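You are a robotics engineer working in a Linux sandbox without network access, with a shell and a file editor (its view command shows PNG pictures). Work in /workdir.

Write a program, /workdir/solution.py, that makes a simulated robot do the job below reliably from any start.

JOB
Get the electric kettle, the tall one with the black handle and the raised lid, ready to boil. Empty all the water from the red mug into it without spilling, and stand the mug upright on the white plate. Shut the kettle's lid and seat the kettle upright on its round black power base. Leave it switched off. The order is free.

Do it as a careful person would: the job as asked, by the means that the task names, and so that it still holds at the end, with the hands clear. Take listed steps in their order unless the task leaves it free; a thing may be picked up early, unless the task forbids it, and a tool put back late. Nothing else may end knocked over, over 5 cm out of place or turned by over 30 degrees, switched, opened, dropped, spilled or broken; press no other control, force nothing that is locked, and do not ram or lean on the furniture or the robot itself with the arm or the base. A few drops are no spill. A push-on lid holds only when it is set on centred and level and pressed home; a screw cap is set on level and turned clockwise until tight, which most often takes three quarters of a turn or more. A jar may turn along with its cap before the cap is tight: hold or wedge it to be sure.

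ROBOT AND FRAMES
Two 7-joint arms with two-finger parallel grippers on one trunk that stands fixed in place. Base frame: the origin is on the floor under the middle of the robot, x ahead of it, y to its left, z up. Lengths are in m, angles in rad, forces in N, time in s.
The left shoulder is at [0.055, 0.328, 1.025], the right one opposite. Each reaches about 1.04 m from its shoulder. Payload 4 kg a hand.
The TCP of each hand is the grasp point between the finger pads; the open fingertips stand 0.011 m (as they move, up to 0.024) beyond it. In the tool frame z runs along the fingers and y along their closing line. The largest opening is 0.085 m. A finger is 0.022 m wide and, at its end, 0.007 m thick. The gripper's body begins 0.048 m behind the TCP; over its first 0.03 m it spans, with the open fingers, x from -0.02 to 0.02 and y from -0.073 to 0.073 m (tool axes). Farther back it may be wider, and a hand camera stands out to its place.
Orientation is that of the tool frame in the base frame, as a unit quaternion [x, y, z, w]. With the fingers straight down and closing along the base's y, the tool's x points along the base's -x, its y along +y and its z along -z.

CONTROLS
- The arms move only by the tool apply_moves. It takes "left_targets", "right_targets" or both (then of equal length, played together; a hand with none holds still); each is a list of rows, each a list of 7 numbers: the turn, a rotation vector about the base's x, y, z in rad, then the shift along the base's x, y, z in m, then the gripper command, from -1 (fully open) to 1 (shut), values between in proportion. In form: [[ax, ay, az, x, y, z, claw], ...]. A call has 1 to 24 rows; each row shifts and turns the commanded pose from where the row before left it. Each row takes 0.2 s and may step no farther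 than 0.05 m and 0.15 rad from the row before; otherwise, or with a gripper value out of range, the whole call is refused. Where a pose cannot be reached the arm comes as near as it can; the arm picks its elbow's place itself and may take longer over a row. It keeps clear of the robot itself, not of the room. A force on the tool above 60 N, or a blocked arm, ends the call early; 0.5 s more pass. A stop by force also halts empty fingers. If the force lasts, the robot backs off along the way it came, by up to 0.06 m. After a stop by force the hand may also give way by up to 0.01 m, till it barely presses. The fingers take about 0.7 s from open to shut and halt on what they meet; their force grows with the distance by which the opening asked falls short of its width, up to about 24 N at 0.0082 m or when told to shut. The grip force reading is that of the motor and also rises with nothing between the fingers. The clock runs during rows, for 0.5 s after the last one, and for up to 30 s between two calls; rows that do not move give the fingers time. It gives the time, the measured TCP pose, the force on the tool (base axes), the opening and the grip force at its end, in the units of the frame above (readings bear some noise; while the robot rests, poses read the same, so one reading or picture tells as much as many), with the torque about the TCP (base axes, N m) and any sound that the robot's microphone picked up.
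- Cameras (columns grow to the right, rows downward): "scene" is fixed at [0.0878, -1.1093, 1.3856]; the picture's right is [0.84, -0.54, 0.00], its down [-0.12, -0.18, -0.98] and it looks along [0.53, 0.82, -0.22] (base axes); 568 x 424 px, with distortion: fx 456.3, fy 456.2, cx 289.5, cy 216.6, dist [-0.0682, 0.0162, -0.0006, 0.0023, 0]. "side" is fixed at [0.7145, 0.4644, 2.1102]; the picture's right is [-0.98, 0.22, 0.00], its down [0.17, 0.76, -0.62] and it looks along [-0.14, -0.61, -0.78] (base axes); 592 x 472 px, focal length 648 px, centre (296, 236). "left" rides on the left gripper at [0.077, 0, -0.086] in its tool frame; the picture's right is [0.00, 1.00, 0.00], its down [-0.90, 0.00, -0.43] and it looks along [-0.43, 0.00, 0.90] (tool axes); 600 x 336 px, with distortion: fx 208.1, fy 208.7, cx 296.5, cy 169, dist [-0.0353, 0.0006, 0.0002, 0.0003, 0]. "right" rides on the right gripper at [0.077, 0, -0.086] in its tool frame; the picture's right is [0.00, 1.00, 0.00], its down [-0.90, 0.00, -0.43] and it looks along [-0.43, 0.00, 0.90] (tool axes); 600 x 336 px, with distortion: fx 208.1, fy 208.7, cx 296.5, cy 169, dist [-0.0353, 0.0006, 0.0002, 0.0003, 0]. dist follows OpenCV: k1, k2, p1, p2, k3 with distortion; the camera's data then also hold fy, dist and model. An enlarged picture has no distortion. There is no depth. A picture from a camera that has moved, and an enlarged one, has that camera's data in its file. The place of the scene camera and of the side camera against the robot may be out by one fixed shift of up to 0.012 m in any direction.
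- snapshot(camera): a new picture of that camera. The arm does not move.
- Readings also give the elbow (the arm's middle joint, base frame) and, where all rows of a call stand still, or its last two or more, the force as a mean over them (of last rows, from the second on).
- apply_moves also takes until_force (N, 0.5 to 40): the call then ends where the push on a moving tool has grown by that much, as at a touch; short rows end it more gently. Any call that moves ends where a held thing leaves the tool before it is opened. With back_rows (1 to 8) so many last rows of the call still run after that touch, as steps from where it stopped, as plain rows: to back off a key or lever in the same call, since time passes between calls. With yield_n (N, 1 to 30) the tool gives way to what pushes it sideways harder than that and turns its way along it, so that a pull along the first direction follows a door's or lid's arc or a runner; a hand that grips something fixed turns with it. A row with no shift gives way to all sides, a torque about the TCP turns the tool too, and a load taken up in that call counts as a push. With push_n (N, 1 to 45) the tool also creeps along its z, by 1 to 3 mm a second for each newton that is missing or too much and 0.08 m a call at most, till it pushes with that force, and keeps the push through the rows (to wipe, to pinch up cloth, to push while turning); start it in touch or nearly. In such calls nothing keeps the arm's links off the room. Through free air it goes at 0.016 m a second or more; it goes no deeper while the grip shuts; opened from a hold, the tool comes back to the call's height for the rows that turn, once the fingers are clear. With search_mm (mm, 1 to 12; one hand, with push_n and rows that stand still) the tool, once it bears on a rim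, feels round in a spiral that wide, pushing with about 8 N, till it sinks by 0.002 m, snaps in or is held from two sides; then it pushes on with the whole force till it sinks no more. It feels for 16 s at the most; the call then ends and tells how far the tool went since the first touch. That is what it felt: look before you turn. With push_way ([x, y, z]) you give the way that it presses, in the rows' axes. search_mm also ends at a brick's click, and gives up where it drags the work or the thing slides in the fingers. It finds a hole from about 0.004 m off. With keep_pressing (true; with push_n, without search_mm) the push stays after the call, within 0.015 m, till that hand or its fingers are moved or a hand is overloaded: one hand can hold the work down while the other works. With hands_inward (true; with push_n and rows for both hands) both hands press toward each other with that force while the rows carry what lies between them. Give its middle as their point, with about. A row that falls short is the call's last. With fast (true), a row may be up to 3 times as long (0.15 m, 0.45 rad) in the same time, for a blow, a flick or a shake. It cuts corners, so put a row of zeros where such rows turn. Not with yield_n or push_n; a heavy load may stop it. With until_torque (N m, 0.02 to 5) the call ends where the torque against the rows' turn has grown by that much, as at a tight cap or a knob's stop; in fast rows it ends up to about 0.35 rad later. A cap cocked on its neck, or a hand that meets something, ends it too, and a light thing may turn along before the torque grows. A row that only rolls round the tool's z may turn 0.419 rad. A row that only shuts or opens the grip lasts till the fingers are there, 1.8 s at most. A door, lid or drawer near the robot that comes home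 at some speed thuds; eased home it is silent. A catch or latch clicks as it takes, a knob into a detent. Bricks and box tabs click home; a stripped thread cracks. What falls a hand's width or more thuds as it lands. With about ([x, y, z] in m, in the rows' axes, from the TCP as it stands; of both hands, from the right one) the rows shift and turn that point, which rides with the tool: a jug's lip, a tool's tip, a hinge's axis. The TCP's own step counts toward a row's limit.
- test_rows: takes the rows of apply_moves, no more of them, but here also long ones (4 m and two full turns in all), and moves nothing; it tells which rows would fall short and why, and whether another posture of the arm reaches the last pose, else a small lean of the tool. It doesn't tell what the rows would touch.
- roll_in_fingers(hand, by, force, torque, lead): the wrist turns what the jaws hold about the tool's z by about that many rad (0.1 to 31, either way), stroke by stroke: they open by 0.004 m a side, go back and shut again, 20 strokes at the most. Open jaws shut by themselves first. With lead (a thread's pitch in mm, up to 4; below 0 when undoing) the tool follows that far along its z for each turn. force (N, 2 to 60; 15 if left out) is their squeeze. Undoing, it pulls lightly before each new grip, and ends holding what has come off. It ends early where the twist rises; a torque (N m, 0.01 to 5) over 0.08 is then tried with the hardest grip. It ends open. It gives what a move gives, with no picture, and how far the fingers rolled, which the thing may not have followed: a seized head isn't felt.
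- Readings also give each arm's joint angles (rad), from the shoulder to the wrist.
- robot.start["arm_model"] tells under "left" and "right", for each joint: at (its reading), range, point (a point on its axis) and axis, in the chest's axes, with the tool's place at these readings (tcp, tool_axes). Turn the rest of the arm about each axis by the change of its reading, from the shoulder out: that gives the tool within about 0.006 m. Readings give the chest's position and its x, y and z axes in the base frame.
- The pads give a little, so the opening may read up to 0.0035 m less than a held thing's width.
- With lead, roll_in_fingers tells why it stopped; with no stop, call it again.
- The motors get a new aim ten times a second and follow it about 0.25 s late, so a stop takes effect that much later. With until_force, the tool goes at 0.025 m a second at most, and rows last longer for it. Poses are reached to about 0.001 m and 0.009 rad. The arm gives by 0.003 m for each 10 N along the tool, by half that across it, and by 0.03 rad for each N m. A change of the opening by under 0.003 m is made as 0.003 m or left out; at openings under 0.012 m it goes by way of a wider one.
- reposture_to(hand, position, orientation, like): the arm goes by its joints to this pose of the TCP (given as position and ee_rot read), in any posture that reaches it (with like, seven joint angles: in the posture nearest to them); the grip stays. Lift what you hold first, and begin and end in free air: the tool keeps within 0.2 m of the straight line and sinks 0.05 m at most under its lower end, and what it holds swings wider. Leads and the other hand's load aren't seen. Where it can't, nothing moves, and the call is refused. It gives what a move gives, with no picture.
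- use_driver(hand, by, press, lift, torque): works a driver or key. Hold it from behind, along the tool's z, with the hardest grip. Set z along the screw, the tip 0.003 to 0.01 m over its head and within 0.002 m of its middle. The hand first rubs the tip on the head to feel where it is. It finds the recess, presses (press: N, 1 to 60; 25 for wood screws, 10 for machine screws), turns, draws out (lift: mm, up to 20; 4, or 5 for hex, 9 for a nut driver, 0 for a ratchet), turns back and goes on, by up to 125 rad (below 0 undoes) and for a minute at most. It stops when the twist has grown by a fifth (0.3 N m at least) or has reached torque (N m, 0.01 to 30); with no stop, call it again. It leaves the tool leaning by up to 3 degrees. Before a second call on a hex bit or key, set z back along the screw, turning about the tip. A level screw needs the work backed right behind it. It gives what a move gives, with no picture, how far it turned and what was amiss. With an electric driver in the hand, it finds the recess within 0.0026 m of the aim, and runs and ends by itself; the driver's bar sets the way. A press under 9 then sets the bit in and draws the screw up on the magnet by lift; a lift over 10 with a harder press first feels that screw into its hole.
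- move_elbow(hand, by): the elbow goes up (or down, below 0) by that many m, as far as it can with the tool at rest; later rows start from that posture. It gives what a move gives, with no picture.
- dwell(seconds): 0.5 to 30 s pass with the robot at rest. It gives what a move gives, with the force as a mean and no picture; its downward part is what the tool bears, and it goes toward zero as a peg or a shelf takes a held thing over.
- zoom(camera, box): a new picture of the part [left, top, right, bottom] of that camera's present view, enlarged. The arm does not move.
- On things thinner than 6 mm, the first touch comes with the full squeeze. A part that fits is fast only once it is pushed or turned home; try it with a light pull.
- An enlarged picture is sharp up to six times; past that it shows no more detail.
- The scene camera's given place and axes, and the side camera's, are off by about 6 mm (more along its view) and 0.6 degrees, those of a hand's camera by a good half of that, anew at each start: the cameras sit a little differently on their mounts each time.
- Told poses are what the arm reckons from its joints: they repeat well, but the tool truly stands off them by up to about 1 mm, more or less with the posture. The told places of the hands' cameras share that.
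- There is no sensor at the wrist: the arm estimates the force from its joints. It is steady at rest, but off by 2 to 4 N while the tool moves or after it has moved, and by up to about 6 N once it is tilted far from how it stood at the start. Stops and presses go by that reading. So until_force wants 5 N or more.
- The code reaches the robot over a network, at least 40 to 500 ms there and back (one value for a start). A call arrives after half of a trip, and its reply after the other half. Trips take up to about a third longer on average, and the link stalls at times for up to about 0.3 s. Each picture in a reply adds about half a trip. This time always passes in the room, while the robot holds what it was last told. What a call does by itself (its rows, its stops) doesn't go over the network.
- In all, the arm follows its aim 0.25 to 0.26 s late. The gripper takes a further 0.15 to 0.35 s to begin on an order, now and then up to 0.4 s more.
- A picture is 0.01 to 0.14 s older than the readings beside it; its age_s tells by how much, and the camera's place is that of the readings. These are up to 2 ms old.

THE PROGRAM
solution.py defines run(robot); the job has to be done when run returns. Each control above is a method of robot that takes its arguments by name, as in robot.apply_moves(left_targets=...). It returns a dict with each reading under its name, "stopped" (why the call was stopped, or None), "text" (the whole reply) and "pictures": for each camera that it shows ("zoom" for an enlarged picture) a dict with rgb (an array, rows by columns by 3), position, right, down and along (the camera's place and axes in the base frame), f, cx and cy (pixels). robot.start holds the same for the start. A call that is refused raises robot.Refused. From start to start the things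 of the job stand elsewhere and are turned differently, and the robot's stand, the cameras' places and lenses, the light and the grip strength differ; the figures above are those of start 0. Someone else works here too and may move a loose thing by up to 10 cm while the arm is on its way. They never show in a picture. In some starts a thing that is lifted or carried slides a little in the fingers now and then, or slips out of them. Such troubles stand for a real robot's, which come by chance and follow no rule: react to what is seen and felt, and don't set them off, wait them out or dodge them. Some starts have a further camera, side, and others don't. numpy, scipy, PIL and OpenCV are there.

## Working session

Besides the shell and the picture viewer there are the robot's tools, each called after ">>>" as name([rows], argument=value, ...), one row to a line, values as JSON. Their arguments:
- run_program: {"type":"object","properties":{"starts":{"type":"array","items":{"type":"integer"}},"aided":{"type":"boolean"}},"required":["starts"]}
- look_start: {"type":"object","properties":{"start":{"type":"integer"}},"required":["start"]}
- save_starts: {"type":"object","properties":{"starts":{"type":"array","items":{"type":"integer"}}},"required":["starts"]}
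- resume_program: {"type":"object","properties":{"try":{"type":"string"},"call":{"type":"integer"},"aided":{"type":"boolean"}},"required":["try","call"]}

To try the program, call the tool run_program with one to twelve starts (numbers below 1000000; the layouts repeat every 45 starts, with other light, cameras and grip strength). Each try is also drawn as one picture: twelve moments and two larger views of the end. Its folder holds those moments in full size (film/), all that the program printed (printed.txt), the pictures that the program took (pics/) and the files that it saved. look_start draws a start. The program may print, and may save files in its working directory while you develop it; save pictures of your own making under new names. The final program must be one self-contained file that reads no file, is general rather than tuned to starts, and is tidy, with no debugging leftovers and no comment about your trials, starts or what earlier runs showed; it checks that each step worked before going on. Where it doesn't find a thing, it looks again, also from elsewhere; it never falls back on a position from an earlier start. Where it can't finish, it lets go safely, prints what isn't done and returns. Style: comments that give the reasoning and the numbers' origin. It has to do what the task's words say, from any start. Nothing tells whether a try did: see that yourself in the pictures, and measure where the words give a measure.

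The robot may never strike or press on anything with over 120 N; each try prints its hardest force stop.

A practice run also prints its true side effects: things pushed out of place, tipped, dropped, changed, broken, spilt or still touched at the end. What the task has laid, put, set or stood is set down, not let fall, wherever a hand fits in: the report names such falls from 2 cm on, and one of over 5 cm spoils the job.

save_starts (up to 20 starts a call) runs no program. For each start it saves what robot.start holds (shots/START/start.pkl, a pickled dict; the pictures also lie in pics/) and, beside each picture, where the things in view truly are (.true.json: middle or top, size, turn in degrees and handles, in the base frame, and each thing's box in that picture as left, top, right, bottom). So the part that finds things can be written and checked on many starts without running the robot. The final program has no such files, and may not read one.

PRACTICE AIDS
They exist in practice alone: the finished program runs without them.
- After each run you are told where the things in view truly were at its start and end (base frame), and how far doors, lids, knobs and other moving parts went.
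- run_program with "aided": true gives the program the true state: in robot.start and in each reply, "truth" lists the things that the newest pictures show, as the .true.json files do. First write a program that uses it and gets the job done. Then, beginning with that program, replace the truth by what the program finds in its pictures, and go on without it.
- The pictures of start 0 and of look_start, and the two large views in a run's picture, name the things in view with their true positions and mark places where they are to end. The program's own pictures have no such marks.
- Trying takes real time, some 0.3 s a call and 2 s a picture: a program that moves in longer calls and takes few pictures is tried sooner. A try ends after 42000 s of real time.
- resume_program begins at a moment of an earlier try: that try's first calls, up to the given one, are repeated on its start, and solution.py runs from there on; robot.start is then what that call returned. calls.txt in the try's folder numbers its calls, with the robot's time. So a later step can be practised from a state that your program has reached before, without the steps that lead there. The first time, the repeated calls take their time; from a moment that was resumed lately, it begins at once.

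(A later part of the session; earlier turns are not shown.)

```bash
cd /workdir
for s in 16 11 31; do echo "== $s"; grep -v 'stops so far' runs/023_start$s/out.txt | sed -E 's/ +/ /g; s/\[ /[/g; s/; the commanded pose.*//' | cut -c1-175; done
```

```text
== 16
 17 [3/0] variant 40 10 0 gap 0.0524007814085394 0.06840078140853939 q [0.873 -0.197 0.007 2.279 -0.771 -0.443 1.365] [0. 0.]
 24 [4/0] repost True [0.822 -0.197 -0.037 2.278 -0.761 -0.435 1.347] swing 1
 28 [6/0] > appl right hand out of reach, approached as far as the arm can: row 6 (row 6: joint 4 at its end (1 is at the shoulder); short by 0.007 m and 0.0 rad)
 28 [6/0] ready [0.648 0.096 -0.236 2.529 -0.412 -0.918 0.929] swing -2
 32 [7/0] None swing -5
 32 [10/3] in gap 0.0685 F [-3. 0.8 -1.9] tilt 0 dyaw 0 off [-0.609 0.711 -0.168] d 0.570 z 0.920 sw -5 tq [22.2 11.9 -1.6 7.5] q [0.62 0.39 -0.2 2.39 -0.29 -1.06 0.87]
 34 [12/4] shut gap 0.0491 F [-6.2 4.9 -1.7] tilt 1 dyaw -1 off [0.14 -2.291 3.786] d 0.570 z 0.915 sw -6 tq [22.2 11.8 -1.6 7.5] q [0.61 0.4 -0.21 2.4 -0.27 -1.07 0.83]
 38 [16/7] lifted gap 0.0480 F [-1.2 1.8 -18.2] tilt 7 dyaw -1 off [-0.339 -1.295 5.469] d 0.572 z 0.965 sw -4 tq [21.2 14. -2. 7.5] q [0.62 0.27 -0.18 2.34 -0.32 -0.89 0.94]
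 41 [18/8] high gap 0.0480 F [-1.4 3.3 -16.5] tilt 5 dyaw -1 off [1.628 -1.957 5.605] d 0.570 z 1.049 sw -1 tq [19.5 17.9 -2.5 7.2] q [0.63 0.05 -0.16 2.18 -0.45 -0.53 1.06]
 44 [20/9] roll 15 gap 0.0461 F [-2.5 2.3 -15.3] tilt 9 dyaw 19 off [27.485 18.971 2.995] d 0.533 z 1.051 sw -0 tq [19.4 19. -2.7 -0.6] q [0.65 0.01 -0.12 1.96 -1.84 -0.2 2.47
 47 [22/10] roll -15 gap 0.0456 F [-1.2 3.1 -18.9] tilt 8 dyaw -11 off [-12.447 -11.521 7.412] d 0.598 z 1.030 sw -3 tq [21. 15. -2.1 7.7] q [0.63 0.22 -0.18 2.33 -0.28 -1.01 
 49 [24/11] back gap 0.0456 F [-1.7 0.6 -18.2] tilt 8 dyaw -4 off [-3.39 -6.501 6.31 ] d 0.579 z 1.076 sw -1 tq [19.3 18. -2.6 7.4] q [0.62 0.04 -0.16 2.2 -0.42 -0.61 1.04]
 57 [26/11] None
 57 [27/12] at .72 gap 0.0440 F [-0.1 2.3 -17.1] tilt 9 dyaw -2 off [0.516 -5.316 2.502] d 0.721 z 1.050 sw 7 tq [27.8 17.4 4.7 3.9] q [-0.19 0.37 0.32 1.78 1.25 -0.98 -0.32]
 58 [28/12] out 0.745 gap 0.0440 F [-3.4 2.4 -16.2] d 0.744 z 1.050 sw 8 tq [29.2 17.7 4.7 3.5] q [-0.19 0.42 0.32 1.7 1.27 -0.96 -0.36]
 60 [29/12] out 0.770 gap 0.0440 F [-2.2 1. -17.8] d 0.770 z 1.049 sw 9 tq [30.8 17.9 4.8 3.1] q [-0.19 0.47 0.32 1.61 1.29 -0.96 -0.41]
 62 [30/12] out 0.795 gap 0.0440 F [-4.8 1.1 -17.6] d 0.794 z 1.050 sw 9 tq [32.1 18.1 4.9 2.9] q [-0.2 0.52 0.31 1.52 1.3 -0.95 -0.45]
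 64 [31/12] out 0.820 gap 0.0440 F [-2.3 2.4 -17.8] d 0.821 z 1.051 sw 10 tq [33.6 18.4 4.8 2.6] q [-0.2 0.57 0.31 1.43 1.3 -0.93 -0.49]
 66 [32/12] out 0.845 gap 0.0440 F [-2.5 0.4 -15. ] d 0.845 z 1.042 sw 11 tq [35.3 18.5 4.9 2.2] q [-0.21 0.64 0.31 1.33 1.33 -0.93 -0.55]
 68 [33/12] > appl stopped in row 5 (right hand): the arm was blocked
 68 [33/12] out 0.870 gap 0.0416 F [-4.1 0.5 -10.4] d 0.869 z 0.950 sw 12 tq [37.9 18. 4.7 2.2] q [-0.22 0.8 0.29 1.24 1.33 -0.9 -0.57]
 68 [35/14] end gap 0.0416 F [-4.1 0.5 -10.4] tilt 9 dyaw 4 off [9.871 -3.06 4.702] d 0.869 z 0.950 sw 12 tq [37.9 18. 4.7 2.2] q [-0.22 0.8 0.29 1.24 1.33 -0.9 -0.57]
 71 [36/14] in gap 0.0407 F [-4. 2.3 -19.9] d 0.769 z 1.035 sw 8 tq [30.9 17.8 4.6 3.3] q [-0.22 0.48 0.28 1.61 1.29 -0.94 -0.4 ]
 74 [37/14] elbow gap 0.0412 F [-3.1 1.4 -18.4] d 0.771 z 1.046 sw 48 tq [28.8 12.4 7.3 1.4] q [0.32 0.76 1.29 1.62 0.98 -1.47 -0.67]
 76 [38/14] out 0.795 gap 0.0412 F [-0.6 0.8 -16.7] d 0.794 z 1.047 sw 49 tq [30.2 12.4 7.2 1.1] q [0.3 0.79 1.27 1.55 0.96 -1.44 -0.69]
 78 [39/14] out 0.820 gap 0.0412 F [-2. 1.6 -17.1] d 0.821 z 1.050 sw 50 tq [32. 12.2 7.2 0.8] q [0.25 0.83 1.25 1.46 0.93 -1.41 -0.74]
 80 [40/14] out 0.845 gap 0.0412 F [-0.4 0.4 -16.1] d 0.844 z 1.049 sw 51 tq [33.7 12.1 7.1 0.3] q [0.21 0.87 1.22 1.35 0.93 -1.37 -0.79]
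 81 [41/14] out 0.870 gap 0.0412 F [-2.1 0.9 -15.5] d 0.872 z 1.036 sw 53 tq [35.8 11.6 7. 0. ] q [0.16 0.93 1.2 1.24 0.89 -1.34 -0.83]
 83 [42/14] > appl stopped in row 4 (right hand): the arm was blocked
 83 [42/14] out 0.895 gap 0.0407 F [0.1 -0.2 -11.9] d 0.883 z 0.952 sw 57 tq [37.6 10.4 6.7 -0.2] q [0.14 1.05 1.2 1.19 0.89 -1.31 -0.85]
 83 [44/16] end gap 0.0407 F [0.1 -0.2 -11.9] tilt 13 dyaw 6 off [13.53 0.295 6.09 ] d 0.883 z 0.952 sw 57 tq [37.6 10.4 6.7 -0.2] q [0.14 1.05 1.2 1.19 0.89 -1.31 -0.85]
Done: mug emptied and on the plate, lid shut, kettle on its base.
 83 [44/16] end
== 11
 17 [3/0] variant 0 10 0 gap 0.026 0.046 q [1.031 0.117 0.083 1.89 -1.241 -0.606 1.051] [0. 0.]
 25 [4/0] repost True [1.018 0.119 0.066 1.89 -1.237 -0.611 1.049] swing 0
 29 [6/0] ready [0.962 0.374 0.007 2.154 -0.763 -0.908 0.414] swing -0
 33 [7/0] None swing 0
 33 [10/3] in gap 0.0459 F [-4.2 -0.5 0.2] tilt 0 dyaw -0 off [-1.738 -0.55 0.18 ] d 0.669 z 0.920 sw 0 tq [27.7 14.7 -2.9 7.1] q [0.87 0.52 0.04 1.95 -0.66 -0.81 0.39]
 36 [12/4] shut gap 0.0259 F [-2.5 -2.4 -1.1] tilt 1 dyaw 0 off [-0.438 0.102 2.224] d 0.668 z 0.917 sw 0 tq [27.7 14.7 -2.9 7.1] q [0.87 0.52 0.03 1.96 -0.66 -0.81 0.37]
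 41 [16/7] lifted gap 0.0297 F [-4.7 0.4 -15.3] tilt 6 dyaw -2 off [-8.159 6.729 -6.736] d 0.667 z 0.962 sw 1 tq [26.9 16. -3.3 6.8] q [0.9 0.44 0.06 1.91 -0.75 -0.71 0.51]
 45 [18/8] high gap 0.0297 F [-2.4 -0.2 -14.9] tilt 7 dyaw -2 off [-7.809 7.059 -7.684] d 0.667 z 1.051 sw 3 tq [25.4 18.2 -4. 5.2] q [0.96 0.3 0.15 1.76 -1.04 -0.52 0.85]
 48 [20/9] roll 15 gap 0.0305 F [-1.9 2.2 -14.4] tilt 10 dyaw 5 off [11.195 15.844 -9.194] d 0.622 z 1.056 sw -0 tq [26.2 18.6 -4.2 -1.6] q [0.83 0.29 0.01 1.52 -2.07 -0.48 1.
 52 [22/10] roll -15 gap 0.0308 F [-2.5 0.8 -14. ] tilt 11 dyaw -8 off [-26.868 4.325 -13.761] d 0.711 z 1.058 sw 3 tq [26.6 16.6 -3.3 7.4] q [0.94 0.41 0.13 1.92 -0.59 -0.92 
 55 [24/11] back gap 0.0313 F [-1.3 2.1 -17.2] tilt 10 dyaw -2 off [-9.587 10.447 -9.636] d 0.667 z 1.051 sw 4 tq [25.1 18.3 -3.9 5.3] q [1.01 0.3 0.21 1.77 -1.04 -0.5 0.83]
 63 [26/11] None
 63 [27/12] at .72 gap 0.0313 F [-3.8 2.1 -15. ] tilt 11 dyaw -2 off [-8.845 10.108 -10.194] d 0.719 z 1.050 sw -0 tq [27. 18.4 4.1 3.3] q [-0.42 0.33 0.01 1.73 1.36 -0.85 -1.
 66 [28/12] out 0.745 gap 0.0313 F [-3.5 1.4 -15.5] d 0.744 z 1.049 sw -0 tq [28.6 18.5 4.2 3.1] q [-0.41 0.38 0.01 1.64 1.39 -0.84 -1.12]
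 68 [29/12] out 0.770 gap 0.0313 F [-4.4 1.2 -14.7] d 0.770 z 1.050 sw -0 tq [30.1 18.8 4.2 2.9] q [-0.4 0.44 0.01 1.56 1.4 -0.83 -1.14]
 70 [30/12] out 0.795 gap 0.0313 F [-1.5 1.5 -16.1] d 0.795 z 1.050 sw -0 tq [31.6 19.1 4.1 2.6] q [-0.38 0.49 0.01 1.48 1.42 -0.81 -1.18]
 72 [31/12] out 0.820 gap 0.0313 F [-2.8 0. -15. ] d 0.821 z 1.051 sw 0 tq [33.2 19.3 4.2 2.1] q [-0.38 0.55 0.02 1.37 1.47 -0.8 -1.25]
 75 [32/12] out 0.845 gap 0.0313 F [-3.4 -0.4 -17.2] d 0.845 z 1.051 sw 0 tq [34.7 19.5 4.3 1.6] q [-0.36 0.6 0.03 1.27 1.51 -0.8 -1.32]
 77 [33/12] > appl stopped in row 5 (right hand): the arm was blocked
 77 [33/12] out 0.870 gap 0.0292 F [-3.5 -1.8 -9.6] d 0.870 z 0.959 sw 1 tq [37.5 19. 4.1 1.8] q [-0.35 0.77 0.04 1.18 1.52 -0.78 -1.34]
 77 [35/14] end gap 0.0292 F [-3.5 -1.8 -9.6] tilt 10 dyaw -1 off [-1.987 10.024 -4.096] d 0.870 z 0.959 sw 1 tq [37.5 19. 4.1 1.8] q [-0.35 0.77 0.04 1.18 1.52 -0.78 -1.34]
 80 [36/14] > appl stopped in row 9 (right hand): the arm was blocked
 80 [36/14] in gap 0.0284 F [-7.3 4. -9.3] d 0.818 z 0.938 sw 0 tq [35.2 18.1 4.1 2.3] q [-0.36 0.69 0.03 1.34 1.51 -0.81 -1.3 ]
 83 [37/14] elbow gap 0.0281 F [-3.3 0.1 -14.1] d 0.818 z 0.934 sw 47 tq [34.5 12.3 6.7 1. ] q [0.16 0.9 1.09 1.38 1.01 -1.35 -1.49]
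 87 [38/14] out 0.795 gap 0.0292 F [-3.8 1. -13.7] d 0.797 z 1.045 sw 43 tq [30.3 13.8 7. 1. ] q [0.26 0.72 1.18 1.5 1.04 -1.36 -1.4 ]
 90 [39/14] out 0.820 gap 0.0292 F [-3.6 1.6 -15.7] d 0.820 z 1.051 sw 44 tq [31.9 13.7 7. 0.6] q [0.22 0.75 1.15 1.4 1.03 -1.32 -1.46]
 91 [40/14] out 0.845 gap 0.0297 F [-2.1 1.5 -16. ] d 0.844 z 1.049 sw 46 tq [33.8 13.3 6.9 0.2] q [0.18 0.8 1.14 1.3 1.01 -1.31 -1.51]
 93 [41/14] out 0.870 gap 0.0297 F [-5. 1.1 -15.4] d 0.870 z 1.041 sw 48 tq [35.7 13. 6.8 -0.1] q [0.13 0.86 1.12 1.19 0.99 -1.28 -1.56]
 95 [42/14] > appl stopped in row 5 (right hand): the arm was blocked
 95 [42/14] out 0.895 gap 0.0292 F [-4.9 -0.4 -10.1] d 0.896 z 0.959 sw 52 tq [38.6 11.9 6.4 -0.5] q [0.08 1. 1.1 1.08 0.98 -1.23 -1.6 ]
 95 [44/16] end gap 0.0292 F [-4.9 -0.4 -10.1] tilt 8 dyaw -3 off [-4.328 7.594 -4.222] d 0.896 z 0.959 sw 52 tq [38.6 11.9 6.4 -0.5] q [0.08 1. 1.1 1.08 0.98 -1.23 -1.6 ]
Done: mug emptied and on the plate, lid shut, kettle on its base.
 95 [44/16] end
== 31
 10 [4/0] variant 40 10 45 gap 0.0524007814085394 0.06840078140853939 q [-1.245 -0.551 -1.793 1.788 -1.926 -0.473 0.551] [0. 0.]
 19 [5/0] repost True [-1.243 -0.55 -1.792 1.794 -1.902 -0.469 0.531] swing 39
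 22 [7/0] ready [-1.504 -0.686 -2.196 2.016 -1.318 -0.623 -0.286] swing 33
 27 [8/0] None swing 34
 27 [11/3] in gap 0.0683 F [-2.9 0.5 -2.6] tilt 0 dyaw 0 off [-0.226 -0.41 -1.582] d 0.725 z 0.922 sw 34 tq [-23.8 13.1 0.1 7.2] q [-1.73 -0.76 -2.24 1.89 -1.14 -0.54 -0.42]
 29 [13/4] shut gap 0.0497 F [-3.8 -3. -1.9] tilt 2 dyaw -0 off [-0.066 0.769 4.688] d 0.720 z 0.915 sw 35 tq [-23.6 13. 0.1 7.2] q [-1.72 -0.77 -2.23 1.9 -1.14 -0.53 -0.39]
 33 [17/7] lifted gap 0.0491 F [-1. -0.1 -16.4] tilt 6 dyaw 1 off [-0.288 1.498 4.375] d 0.730 z 0.966 sw 35 tq [-22.7 14.5 -0.2 6.8] q [-1.68 -0.71 -2.16 1.85 -1.24 -0.47 -0.
 36 [19/8] high gap 0.0491 F [0. -0.6 -17.9] tilt 4 dyaw 1 off [-0.292 1.692 5.045] d 0.726 z 1.050 sw 32 tq [-20.7 17.3 -1.4 4.2] q [-1.63 -0.55 -2.12 1.74 -1.58 -0.45 0.24]
 39 [21/9] roll 15 gap 0.0489 F [-0.5 -0.2 -15.7] tilt 10 dyaw 13 off [-19.567 1.426 0.871] d 0.755 z 1.056 sw 39 tq [-21.8 14.5 -0.1 7.7] q [-1.62 -0.73 -2.07 1.85 -1.08 -0.6
 43 [23/10] roll -15 gap 0.0467 F [-1. 0. -16.8] tilt 9 dyaw -19 off [31.01 -4.718 -1.104] d 0.698 z 1.054 sw 19 tq [-23.7 18.9 -2.5 -1.7] q [-1.89 -0.39 -2.46 1.54 -2.2 -0.59
 46 [25/11] back gap 0.0473 F [-1. -0.6 -16.8] tilt 6 dyaw -1 off [0.781 2.192 1.535] d 0.727 z 1.052 sw 37 tq [-20.1 16.8 -0.9 4.4] q [-1.57 -0.61 -1.99 1.74 -1.61 -0.38 0.22
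 54 [27/11] None
 54 [28/12] at .72 gap 0.0467 F [0. 1.2 -16.5] tilt 7 dyaw -3 off [4.109 -0.69 -1.806] d 0.718 z 1.049 sw 44 tq [-18.9 16.3 0.6 5.6] q [-2.36 -0.66 -1.82 1.78 -1.42 -0.18 0.01
 56 [29/12] out 0.745 gap 0.0467 F [-2.3 -0.1 -18.1] d 0.745 z 1.050 sw 44 tq [-21.2 16.3 0.4 5. ] q [-2.43 -0.69 -1.88 1.7 -1.54 -0.18 0.13]
 58 [30/12] out 0.770 gap 0.0467 F [-2.1 -0.5 -16.9] d 0.770 z 1.050 sw 41 tq [-23.6 16.6 0. 4. ] q [-2.52 -0.69 -1.99 1.62 -1.68 -0.22 0.28]
 60 [31/12] out 0.795 gap 0.0467 F [-3.3 -1.4 -16.9] d 0.795 z 1.050 sw 39 tq [-26.1 17. -0.4 3.2] q [-2.61 -0.7 -2.1 1.53 -1.77 -0.27 0.4 ]
 62 [32/12] out 0.820 gap 0.0467 F [-1.4 -0.4 -17.7] d 0.821 z 1.050 sw 37 tq [-28.4 17.2 -0.6 2.8] q [-2.68 -0.72 -2.17 1.44 -1.83 -0.29 0.46]
 64 [33/12] out 0.845 gap 0.0467 F [-3. 0.3 -15.5] d 0.845 z 1.050 sw 34 tq [-30.9 17.8 -1.1 1.9] q [-2.77 -0.73 -2.29 1.34 -1.91 -0.35 0.59]
 66 [34/12] out 0.870 gap 0.0467 F [-2.3 0.6 -16.3] d 0.870 z 1.050 sw 32 tq [-33. 18.1 -1.5 1.3] q [-2.84 -0.76 -2.36 1.24 -1.97 -0.38 0.67]
 69 [35/12] out 0.895 gap 0.0467 F [-0.9 -0.8 -16. ] d 0.895 z 1.046 sw 30 tq [-35.3 18.4 -1.9 0.5] q [-2.92 -0.8 -2.46 1.13 -2.04 -0.44 0.78]
 71 [36/12] > appl stopped in row 5 (right hand): the arm was blocked
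 71 [36/12] out 0.920 gap 0.0448 F [-0.9 1.1 -10.6] d 0.915 z 0.914 sw 34 tq [-38.6 16.7 -1.9 0.7] q [-2.96 -1.01 -2.46 1.02 -2.13 -0.44 0.84]
 71 [38/14] end gap 0.0448 F [-0.9 1.1 -10.6] tilt 2 dyaw -5 off [7.904 -0.853 4.116] d 0.915 z 0.914 sw 34 tq [-38.6 16.7 -1.9 0.7] q [-2.96 -1.01 -2.46 1.02 -2.13 -0.44 0.84
 77 [39/14] in gap 0.0435 F [-0.8 0.6 -16.9] d 0.817 z 1.042 sw 40 tq [-28.2 16.7 -0.5 2. ] q [-2.66 -0.75 -2.11 1.44 -1.97 -0.26 0.59]
 79 [40/14] > move right hand out of reach, approached as far as the arm can: row 1
 79 [40/14] elbow gap 0.0435 F [-1. 0.2 -16.7] d 0.819 z 1.043 sw 54 tq [-27.5 14.5 0.4 -3.1] q [-2.58 -0.87 -1.86 1.43 -2.81 -0.14 1.28]
 81 [41/14] out 0.845 gap 0.0435 F [-1.6 0.7 -17.4] d 0.843 z 1.049 sw 52 tq [-29.4 14.9 0.2 -2.6] q [-2.65 -0.87 -1.93 1.35 -2.71 -0.17 1.19]
 83 [42/14] out 0.870 gap 0.0435 F [-1.7 0.7 -15.7] d 0.871 z 1.050 sw 51 tq [-31.6 14.9 -0.2 -2.5] q [-2.71 -0.9 -1.98 1.24 -2.71 -0.22 1.18]
 85 [43/14] out 0.895 gap 0.0435 F [-1.7 0.9 -16.7] d 0.894 z 1.050 sw 48 tq [-34. 15.5 -0.6 -2.8] q [-2.79 -0.9 -2.08 1.12 -2.71 -0.3 1.22]
 87 [44/14] out 0.920 gap 0.0435 F [-1.6 -1.1 -15.6] d 0.921 z 1.038 sw 48 tq [-36.3 15.4 -1.1 -2.8] q [-2.85 -0.96 -2.13 1. -2.72 -0.36 1.22]
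 88 [45/14] > appl stopped in row 4 (right hand): the arm was blocked
 88 [45/14] out 0.945 gap 0.0424 F [-0.2 2. -12.4] d 0.923 z 0.912 sw 51 tq [-38.3 13.2 -1.5 -1.8] q [-2.87 -1.13 -2.14 0.95 -2.73 -0.39 1.22]
 88 [47/16] end gap 0.0424 F [-0.2 2. -12.4] tilt 3 dyaw -0 off [4.037 5.286 5.976] d 0.923 z 0.912 sw 51 tq [-38.3 13.2 -1.5 -1.8] q [-2.87 -1.13 -2.14 0.95 -2.73 -0.39 1.22]
Done: mug emptied and on the plate, lid shut, kettle on its base.
 88 [47/16] end
```

```bash
cd /workdir && for s in 9 34 12; do echo "== $s"; grep -v 'stops so far' runs/023_start$s/out.txt | sed -E 's/ +/ /g; s/\[ /[/g; s/; the commanded pose.*//' | cut -c1-175 | head -$([ $s = 9 ] && echo 40 || echo 14); done
```

```text
== 9
 17 [3/0] variant 25 10 0 gap 0.03894659437243475 0.05494659437243475 q [-1.118 -0.334 -2.017 1.887 -1.819 -0.984 0.717] [0. 0.]
 26 [4/0] repost True [-1.065 -0.377 -1.923 1.888 -1.855 -0.93 0.731] swing 27
 30 [6/0] ready [-1.353 -0.606 -2.244 2.122 -1.632 -0.848 0.147] swing 28
 34 [7/0] None swing 32
 34 [10/3] in gap 0.0552 F [-0.4 -1.8 1.2] tilt 0 dyaw -0 off [-0.444 -0.856 0.632] d 0.628 z 0.919 sw 32 tq [-18.5 11.4 -0.9 6.8] q [-1.57 -0.69 -2.21 2.07 -1.4 -0.69 -0.02]
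 36 [12/4] shut gap 0.0377 F [-1.8 -3.1 0.5] tilt 1 dyaw 1 off [-0.578 0.571 3.589] d 0.625 z 0.915 sw 32 tq [-18.4 11.3 -1. 6.8] q [-1.57 -0.7 -2.21 2.07 -1.41 -0.68 0.02]
 40 [16/7] lifted gap 0.0377 F [-0.3 -1.9 -14.9] tilt 4 dyaw 1 off [-1.077 0.541 3.359] d 0.631 z 0.964 sw 30 tq [-17.2 13.2 -1.6 6.2] q [-1.53 -0.59 -2.18 2.04 -1.46 -0.7 0.1
 43 [18/8] high gap 0.0377 F [-1. -2.8 -14.7] tilt 3 dyaw 1 off [-1.244 0.914 3.254] d 0.628 z 1.051 sw 24 tq [-14.8 16.4 -3.6 3.9] q [-1.47 -0.4 -2.15 1.9 -1.66 -0.78 0.56]
 45 [20/9] roll 15 gap 0.0379 F [1.8 -3.4 -12.2] tilt 8 dyaw 11 off [-19.346 3.849 -0.578] d 0.653 z 1.056 sw 32 tq [-16.2 13.5 -1.9 7. ] q [-1.47 -0.6 -2.1 2.02 -1.33 -0.88 0
 49 [22/10] roll -15 gap 0.0379 F [0.7 -2.9 -14.4] tilt 7 dyaw -13 off [22.447 -8.192 -0.621] d 0.604 z 1.056 sw 17 tq [-15.7 17.9 -3.9 -0.5] q [-1.58 -0.28 -2.26 1.71 -2.11 -
 51 [24/11] back gap 0.0379 F [-0.4 -2.8 -13.8] tilt 2 dyaw 0 off [-0.837 0.387 2.023] d 0.630 z 1.051 sw 25 tq [-14.6 16.3 -3.5 3.9] q [-1.45 -0.42 -2.12 1.89 -1.67 -0.76 0.5
 58 [26/11] None
 58 [27/12] at .72 gap 0.0379 F [-0.9 -2.2 -13.5] tilt 2 dyaw -1 off [0.316 -0.903 1.47 ] d 0.719 z 1.050 sw 37 tq [-20.3 17.1 -0.2 4.7] q [-2.43 -0.6 -1.98 1.74 -1.52 -0.28 0
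 60 [28/12] out 0.745 gap 0.0379 F [-0.9 -1.7 -12.5] d 0.746 z 1.051 sw 38 tq [-22.5 16.9 -0.2 4.6] q [-2.49 -0.64 -2.01 1.67 -1.55 -0.27 0.44]
 62 [29/12] out 0.770 gap 0.0379 F [-1.4 -0.7 -14. ] d 0.769 z 1.050 sw 37 tq [-24.8 17.1 -0.4 3.8] q [-2.57 -0.66 -2.09 1.58 -1.67 -0.29 0.58]
 65 [30/12] out 0.795 gap 0.0379 F [-0.7 -0.5 -14. ] d 0.795 z 1.050 sw 36 tq [-27.3 17.4 -0.8 3. ] q [-2.65 -0.68 -2.18 1.49 -1.77 -0.32 0.69]
 66 [31/12] out 0.820 gap 0.0379 F [-1.5 -2.1 -13.6] d 0.820 z 1.049 sw 34 tq [-29.6 17.7 -1.1 2.4] q [-2.73 -0.71 -2.26 1.4 -1.85 -0.35 0.79]
 69 [32/12] out 0.845 gap 0.0379 F [-1.2 -2.5 -12.2] d 0.846 z 1.049 sw 33 tq [-31.8 17.9 -1.4 1.8] q [-2.8 -0.74 -2.33 1.3 -1.91 -0.38 0.87]
 71 [33/12] out 0.870 gap 0.0379 F [-1.4 -2.1 -13.2] d 0.870 z 1.050 sw 30 tq [-34. 18.4 -1.7 0.9] q [-2.88 -0.77 -2.43 1.2 -1.99 -0.42 0.98]
 73 [34/12] out 0.895 gap 0.0379 F [-0.6 -2.3 -11.9] d 0.896 z 1.029 sw 29 tq [-36.4 18.4 -2. 0.4] q [-2.94 -0.83 -2.5 1.08 -2.04 -0.46 1.06]
 74 [35/12] > appl stopped in row 3 (right hand): the arm was blocked
 74 [35/12] out 0.920 gap 0.0341 F [-0.2 -1.4 -8.8] d 0.893 z 0.909 sw 34 tq [-37.9 16.5 -1.8 1.1] q [-2.94 -1. -2.45 1.08 -2.1 -0.42 1.07]
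 74 [37/14] end gap 0.0341 F [-0.2 -1.4 -8.8] tilt 0 dyaw -2 off [6.649 1.836 8.581] d 0.893 z 0.909 sw 34 tq [-37.9 16.5 -1.8 1.1] q [-2.94 -1. -2.45 1.08 -2.1 -0.42 1.07]
 79 [38/14] in gap 0.0367 F [0.2 -1.4 -11.9] d 0.820 z 1.051 sw 37 tq [-29.4 17.2 -1. 1.7] q [-2.7 -0.74 -2.19 1.38 -1.97 -0.33 0.88]
 82 [39/14] > move right hand out of reach, approached as far as the arm can: row 1
 82 [39/14] elbow gap 0.0367 F [-0.2 -2.2 -13. ] d 0.821 z 1.052 sw 55 tq [-28.2 14.3 0.2 -3.8] q [-2.58 -0.89 -1.85 1.38 -2.93 -0.18 1.64]
 84 [40/14] out 0.845 gap 0.0367 F [0. -2.1 -12.7] d 0.843 z 1.049 sw 53 tq [-30.1 14.7 0.1 -2.9] q [-2.65 -0.89 -1.93 1.31 -2.77 -0.2 1.49]
 86 [41/14] out 0.870 gap 0.0367 F [0.1 -2.4 -13.4] d 0.871 z 1.049 sw 50 tq [-32.6 15.3 -0.5 -2.4] q [-2.74 -0.9 -2.04 1.19 -2.68 -0.27 1.43]
 88 [42/14] out 0.895 gap 0.0367 F [-0.3 -2.9 -13.5] d 0.895 z 1.050 sw 48 tq [-34.8 15.6 -0.9 -2.6] q [-2.81 -0.92 -2.1 1.07 -2.68 -0.33 1.45]
 90 [43/14] > appl stopped in row 5 (right hand): the arm was blocked
 90 [43/14] out 0.920 gap 0.0343 F [-1.3 -4.8 -8.9] d 0.914 z 0.912 sw 49 tq [-38.4 13.8 -1.4 -1.6] q [-2.88 -1.11 -2.18 0.96 -2.66 -0.37 1.44]
 90 [45/16] end gap 0.0343 F [-1.3 -4.8 -8.9] tilt 0 dyaw 1 off [2.728 3.049 4.646] d 0.914 z 0.912 sw 49 tq [-38.4 13.8 -1.4 -1.6] q [-2.88 -1.11 -2.18 0.96 -2.66 -0.37 1.44]
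Done: mug emptied and on the plate, lid shut, kettle on its base.
 90 [45/16] end
== 34
 10 [4/0] variant 50 10 45 gap 0.06666739853544333 0.081 q [-0.523 0.733 -1.753 1.996 2.276 0.653 -0.795] [0. 0.]
 20 [5/0] repost True [-0.513 0.747 -1.768 1.997 2.26 0.679 -0.771] swing -58
 24 [7/0] ready [-0.323 1.096 -1.555 2.246 2.738 1.035 -0.946] swing -69
 28 [8/0] None swing -71
 28 [11/3] in gap 0.0812 F [-2.6 0.2 -0.8] tilt 0 dyaw -4 off [-1.96 3.789 0.177] d 0.719 z 0.920 sw -71 tq [24.8 6.9 -6.9 -1.7] q [-0.19 1.18 -1.47 2.01 2.79 0.94 -0.89]
 30 [13/4] shut gap 0.0536 F [-3.5 5. 0.2] tilt 7 dyaw -14 off [-1.984 -3.45 8.012] d 0.715 z 0.914 sw -71 tq [24.6 6.8 -6.8 -1.5] q [-0.19 1.18 -1.48 2.01 2.77 0.93 -0.9 ]
 32 [14/4] > appl stopped in row 8 (right hand): the held thing left the tool
 32 [17/7] lifted gap 0.0096 F [1.3 2.1 1.6] tilt 0 dyaw -6 off [12.757 26.665 -33.545] d 0.721 z 0.955 sw -68 tq [24.3 8.2 -6.8 -1.7] q [-0.2 1.1 -1.49 1.99 2.72 0.91 -0.86]
 35 [19/8] high gap 0.0000 F [0.4 1.8 1.1] tilt 0 dyaw -6 off [16.457 24.985 -129.71 ] d 0.717 z 1.050 sw -62 tq [22. 12.2 -6.1 -0.7] q [-0.26 0.88 -1.58 1.85 2.4 0.71 -0.76]
 38 [21/9] roll 15 gap 0.0000 F [1.1 0.3 -0.4] tilt 0 dyaw -6 off [23.82 31.55 -130.821] d 0.680 z 1.055 sw -47 tq [21.5 15.5 -4.4 2.8] q [-0.22 0.65 -1.43 1.62 1.57 0.55 -0.1
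 40 [23/10] roll -15 gap 0.0000 F [0.5 2.1 -1. ] tilt 0 dyaw -6 off [9.72 19.359 -132.182] d 0.753 z 1.056 sw -73 tq [24. 8. -7.1 -1.8] q [-0.23 1.13 -1.6 1.98 2.93 0.95 -0.95
 42 [25/11] back gap 0.0000 F [-0.5 1.7 1.7] tilt 0 dyaw -6 off [15.487 24.504 -129.443] d 0.719 z 1.049 sw -59 tq [21.9 12.7 -5.9 -1.2] q [-0.26 0.85 -1.54 1.85 2.43 0.69 -0.
 49 [27/11] None
 49 [28/12] at .72 gap 0.0000 F [-0.4 4.2 0. ] tilt 0 dyaw 16 off [-78.005 529.961 -128.898] d 0.719 z 1.049 sw -60 tq [19.1 13.5 -1.5 0.5] q [-1.26 0.88 -1.51 1.77 2.36 -0. -
== 12
 17 [3/0] variant 40 25 30 gap 0.0524007814085394 0.06840078140853939 q [0.853 -0.033 0.642 1.814 1.976 -0.924 -0.927] [0. 0.]
 28 [4/0] repost True [0.75 -0.028 0.545 1.819 1.96 -0.927 -0.913] swing -1
 32 [6/0] ready [0.73 0.185 0.623 2.162 1.501 -0.984 -0.253] swing 7
 36 [7/0] None swing 11
 36 [10/3] in gap 0.0680 F [-4.3 -5.4 1.9] tilt 0 dyaw -2 off [-0.128 2.316 -0.176] d 0.638 z 0.920 sw 11 tq [23.9 14.7 3.8 4. ] q [0.79 0.35 0.54 2.09 1.29 -0.93 -0.17]
 39 [12/4] shut gap 0.0508 F [-3.8 -1.4 1.9] tilt 1 dyaw -3 off [0.04 1.248 3.202] d 0.635 z 0.916 sw 12 tq [23.9 14.6 4. 3.9] q [0.8 0.36 0.56 2.07 1.32 -0.95 -0.22]
 43 [16/7] lifted gap 0.0504 F [-1.6 -3.5 -13. ] tilt 4 dyaw -1 off [1.385 2.589 3. ] d 0.641 z 0.964 sw 9 tq [23. 16.3 3.9 2.9] q [0.83 0.26 0.56 2.02 1.42 -0.85 -0.32]
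 46 [18/8] high gap 0.0504 F [-2.1 -2. -13.8] tilt 3 dyaw -1 off [1.274 2.439 3.791] d 0.638 z 1.050 sw 5 tq [21.8 18.4 4.2 0.3] q [0.85 0.14 0.56 1.84 1.74 -0.82 -0.74]
 48 [19/8] > appl heard: thud
 48 [19/8] > appl stopped in row 7 (right hand): the held thing left the tool
 48 [20/9] roll 15 gap 0.0036 F [-0.7 -2.1 0.4] tilt 113 dyaw -97 off [-167.447 -96.111 -224.919] d 0.610 z 1.061 sw 7 tq [22. 18.7 3.1 -3.3] q [0.94 0.17 0.59 1.57 2.26 -0.91
 52 [21/9] > appl heard: thud, thud
 52 [22/10] roll -15 gap 0.0000 F [-3.5 -3.1 2.1] tilt 91 dyaw -92 off [-224.44 -224.452 -1107.413] d 0.667 z 1.052 sw 7 tq [22.7 16.7 4.6 4.6] q [0.74 0.21 0.51 2.05 1.23 -1.
 55 [24/11] back gap 0.0000 F [-2.7 -2.4 -0.6] tilt 91 dyaw -92 off [-223.274 -216.337 -1109.474] d 0.639 z 1.051 sw 5 tq [22.1 18.4 4.2 0.5] q [0.8 0.14 0.51 1.84 1.72 -0.82 
```

```bash
cd /workdir && wc -l src/*.py && cat dev/build.sh
```

```text
  167 src/a_geometry.py
  228 src/b_things.py
  205 src/c_arm.py
  292 src/d_plan.py
   84 src/e_camera.py
  137 src/f_fit.py
  219 src/g_eyes.py
  274 src/h_handling.py
  123 src/i_job.py
 1729 total
#!/bin/bash
# usage: build.sh [extra dev files...]   -> solution.py
cd /workdir; cat src/*.py "$@" > solution.py; python3 -m py_compile solution.py
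```

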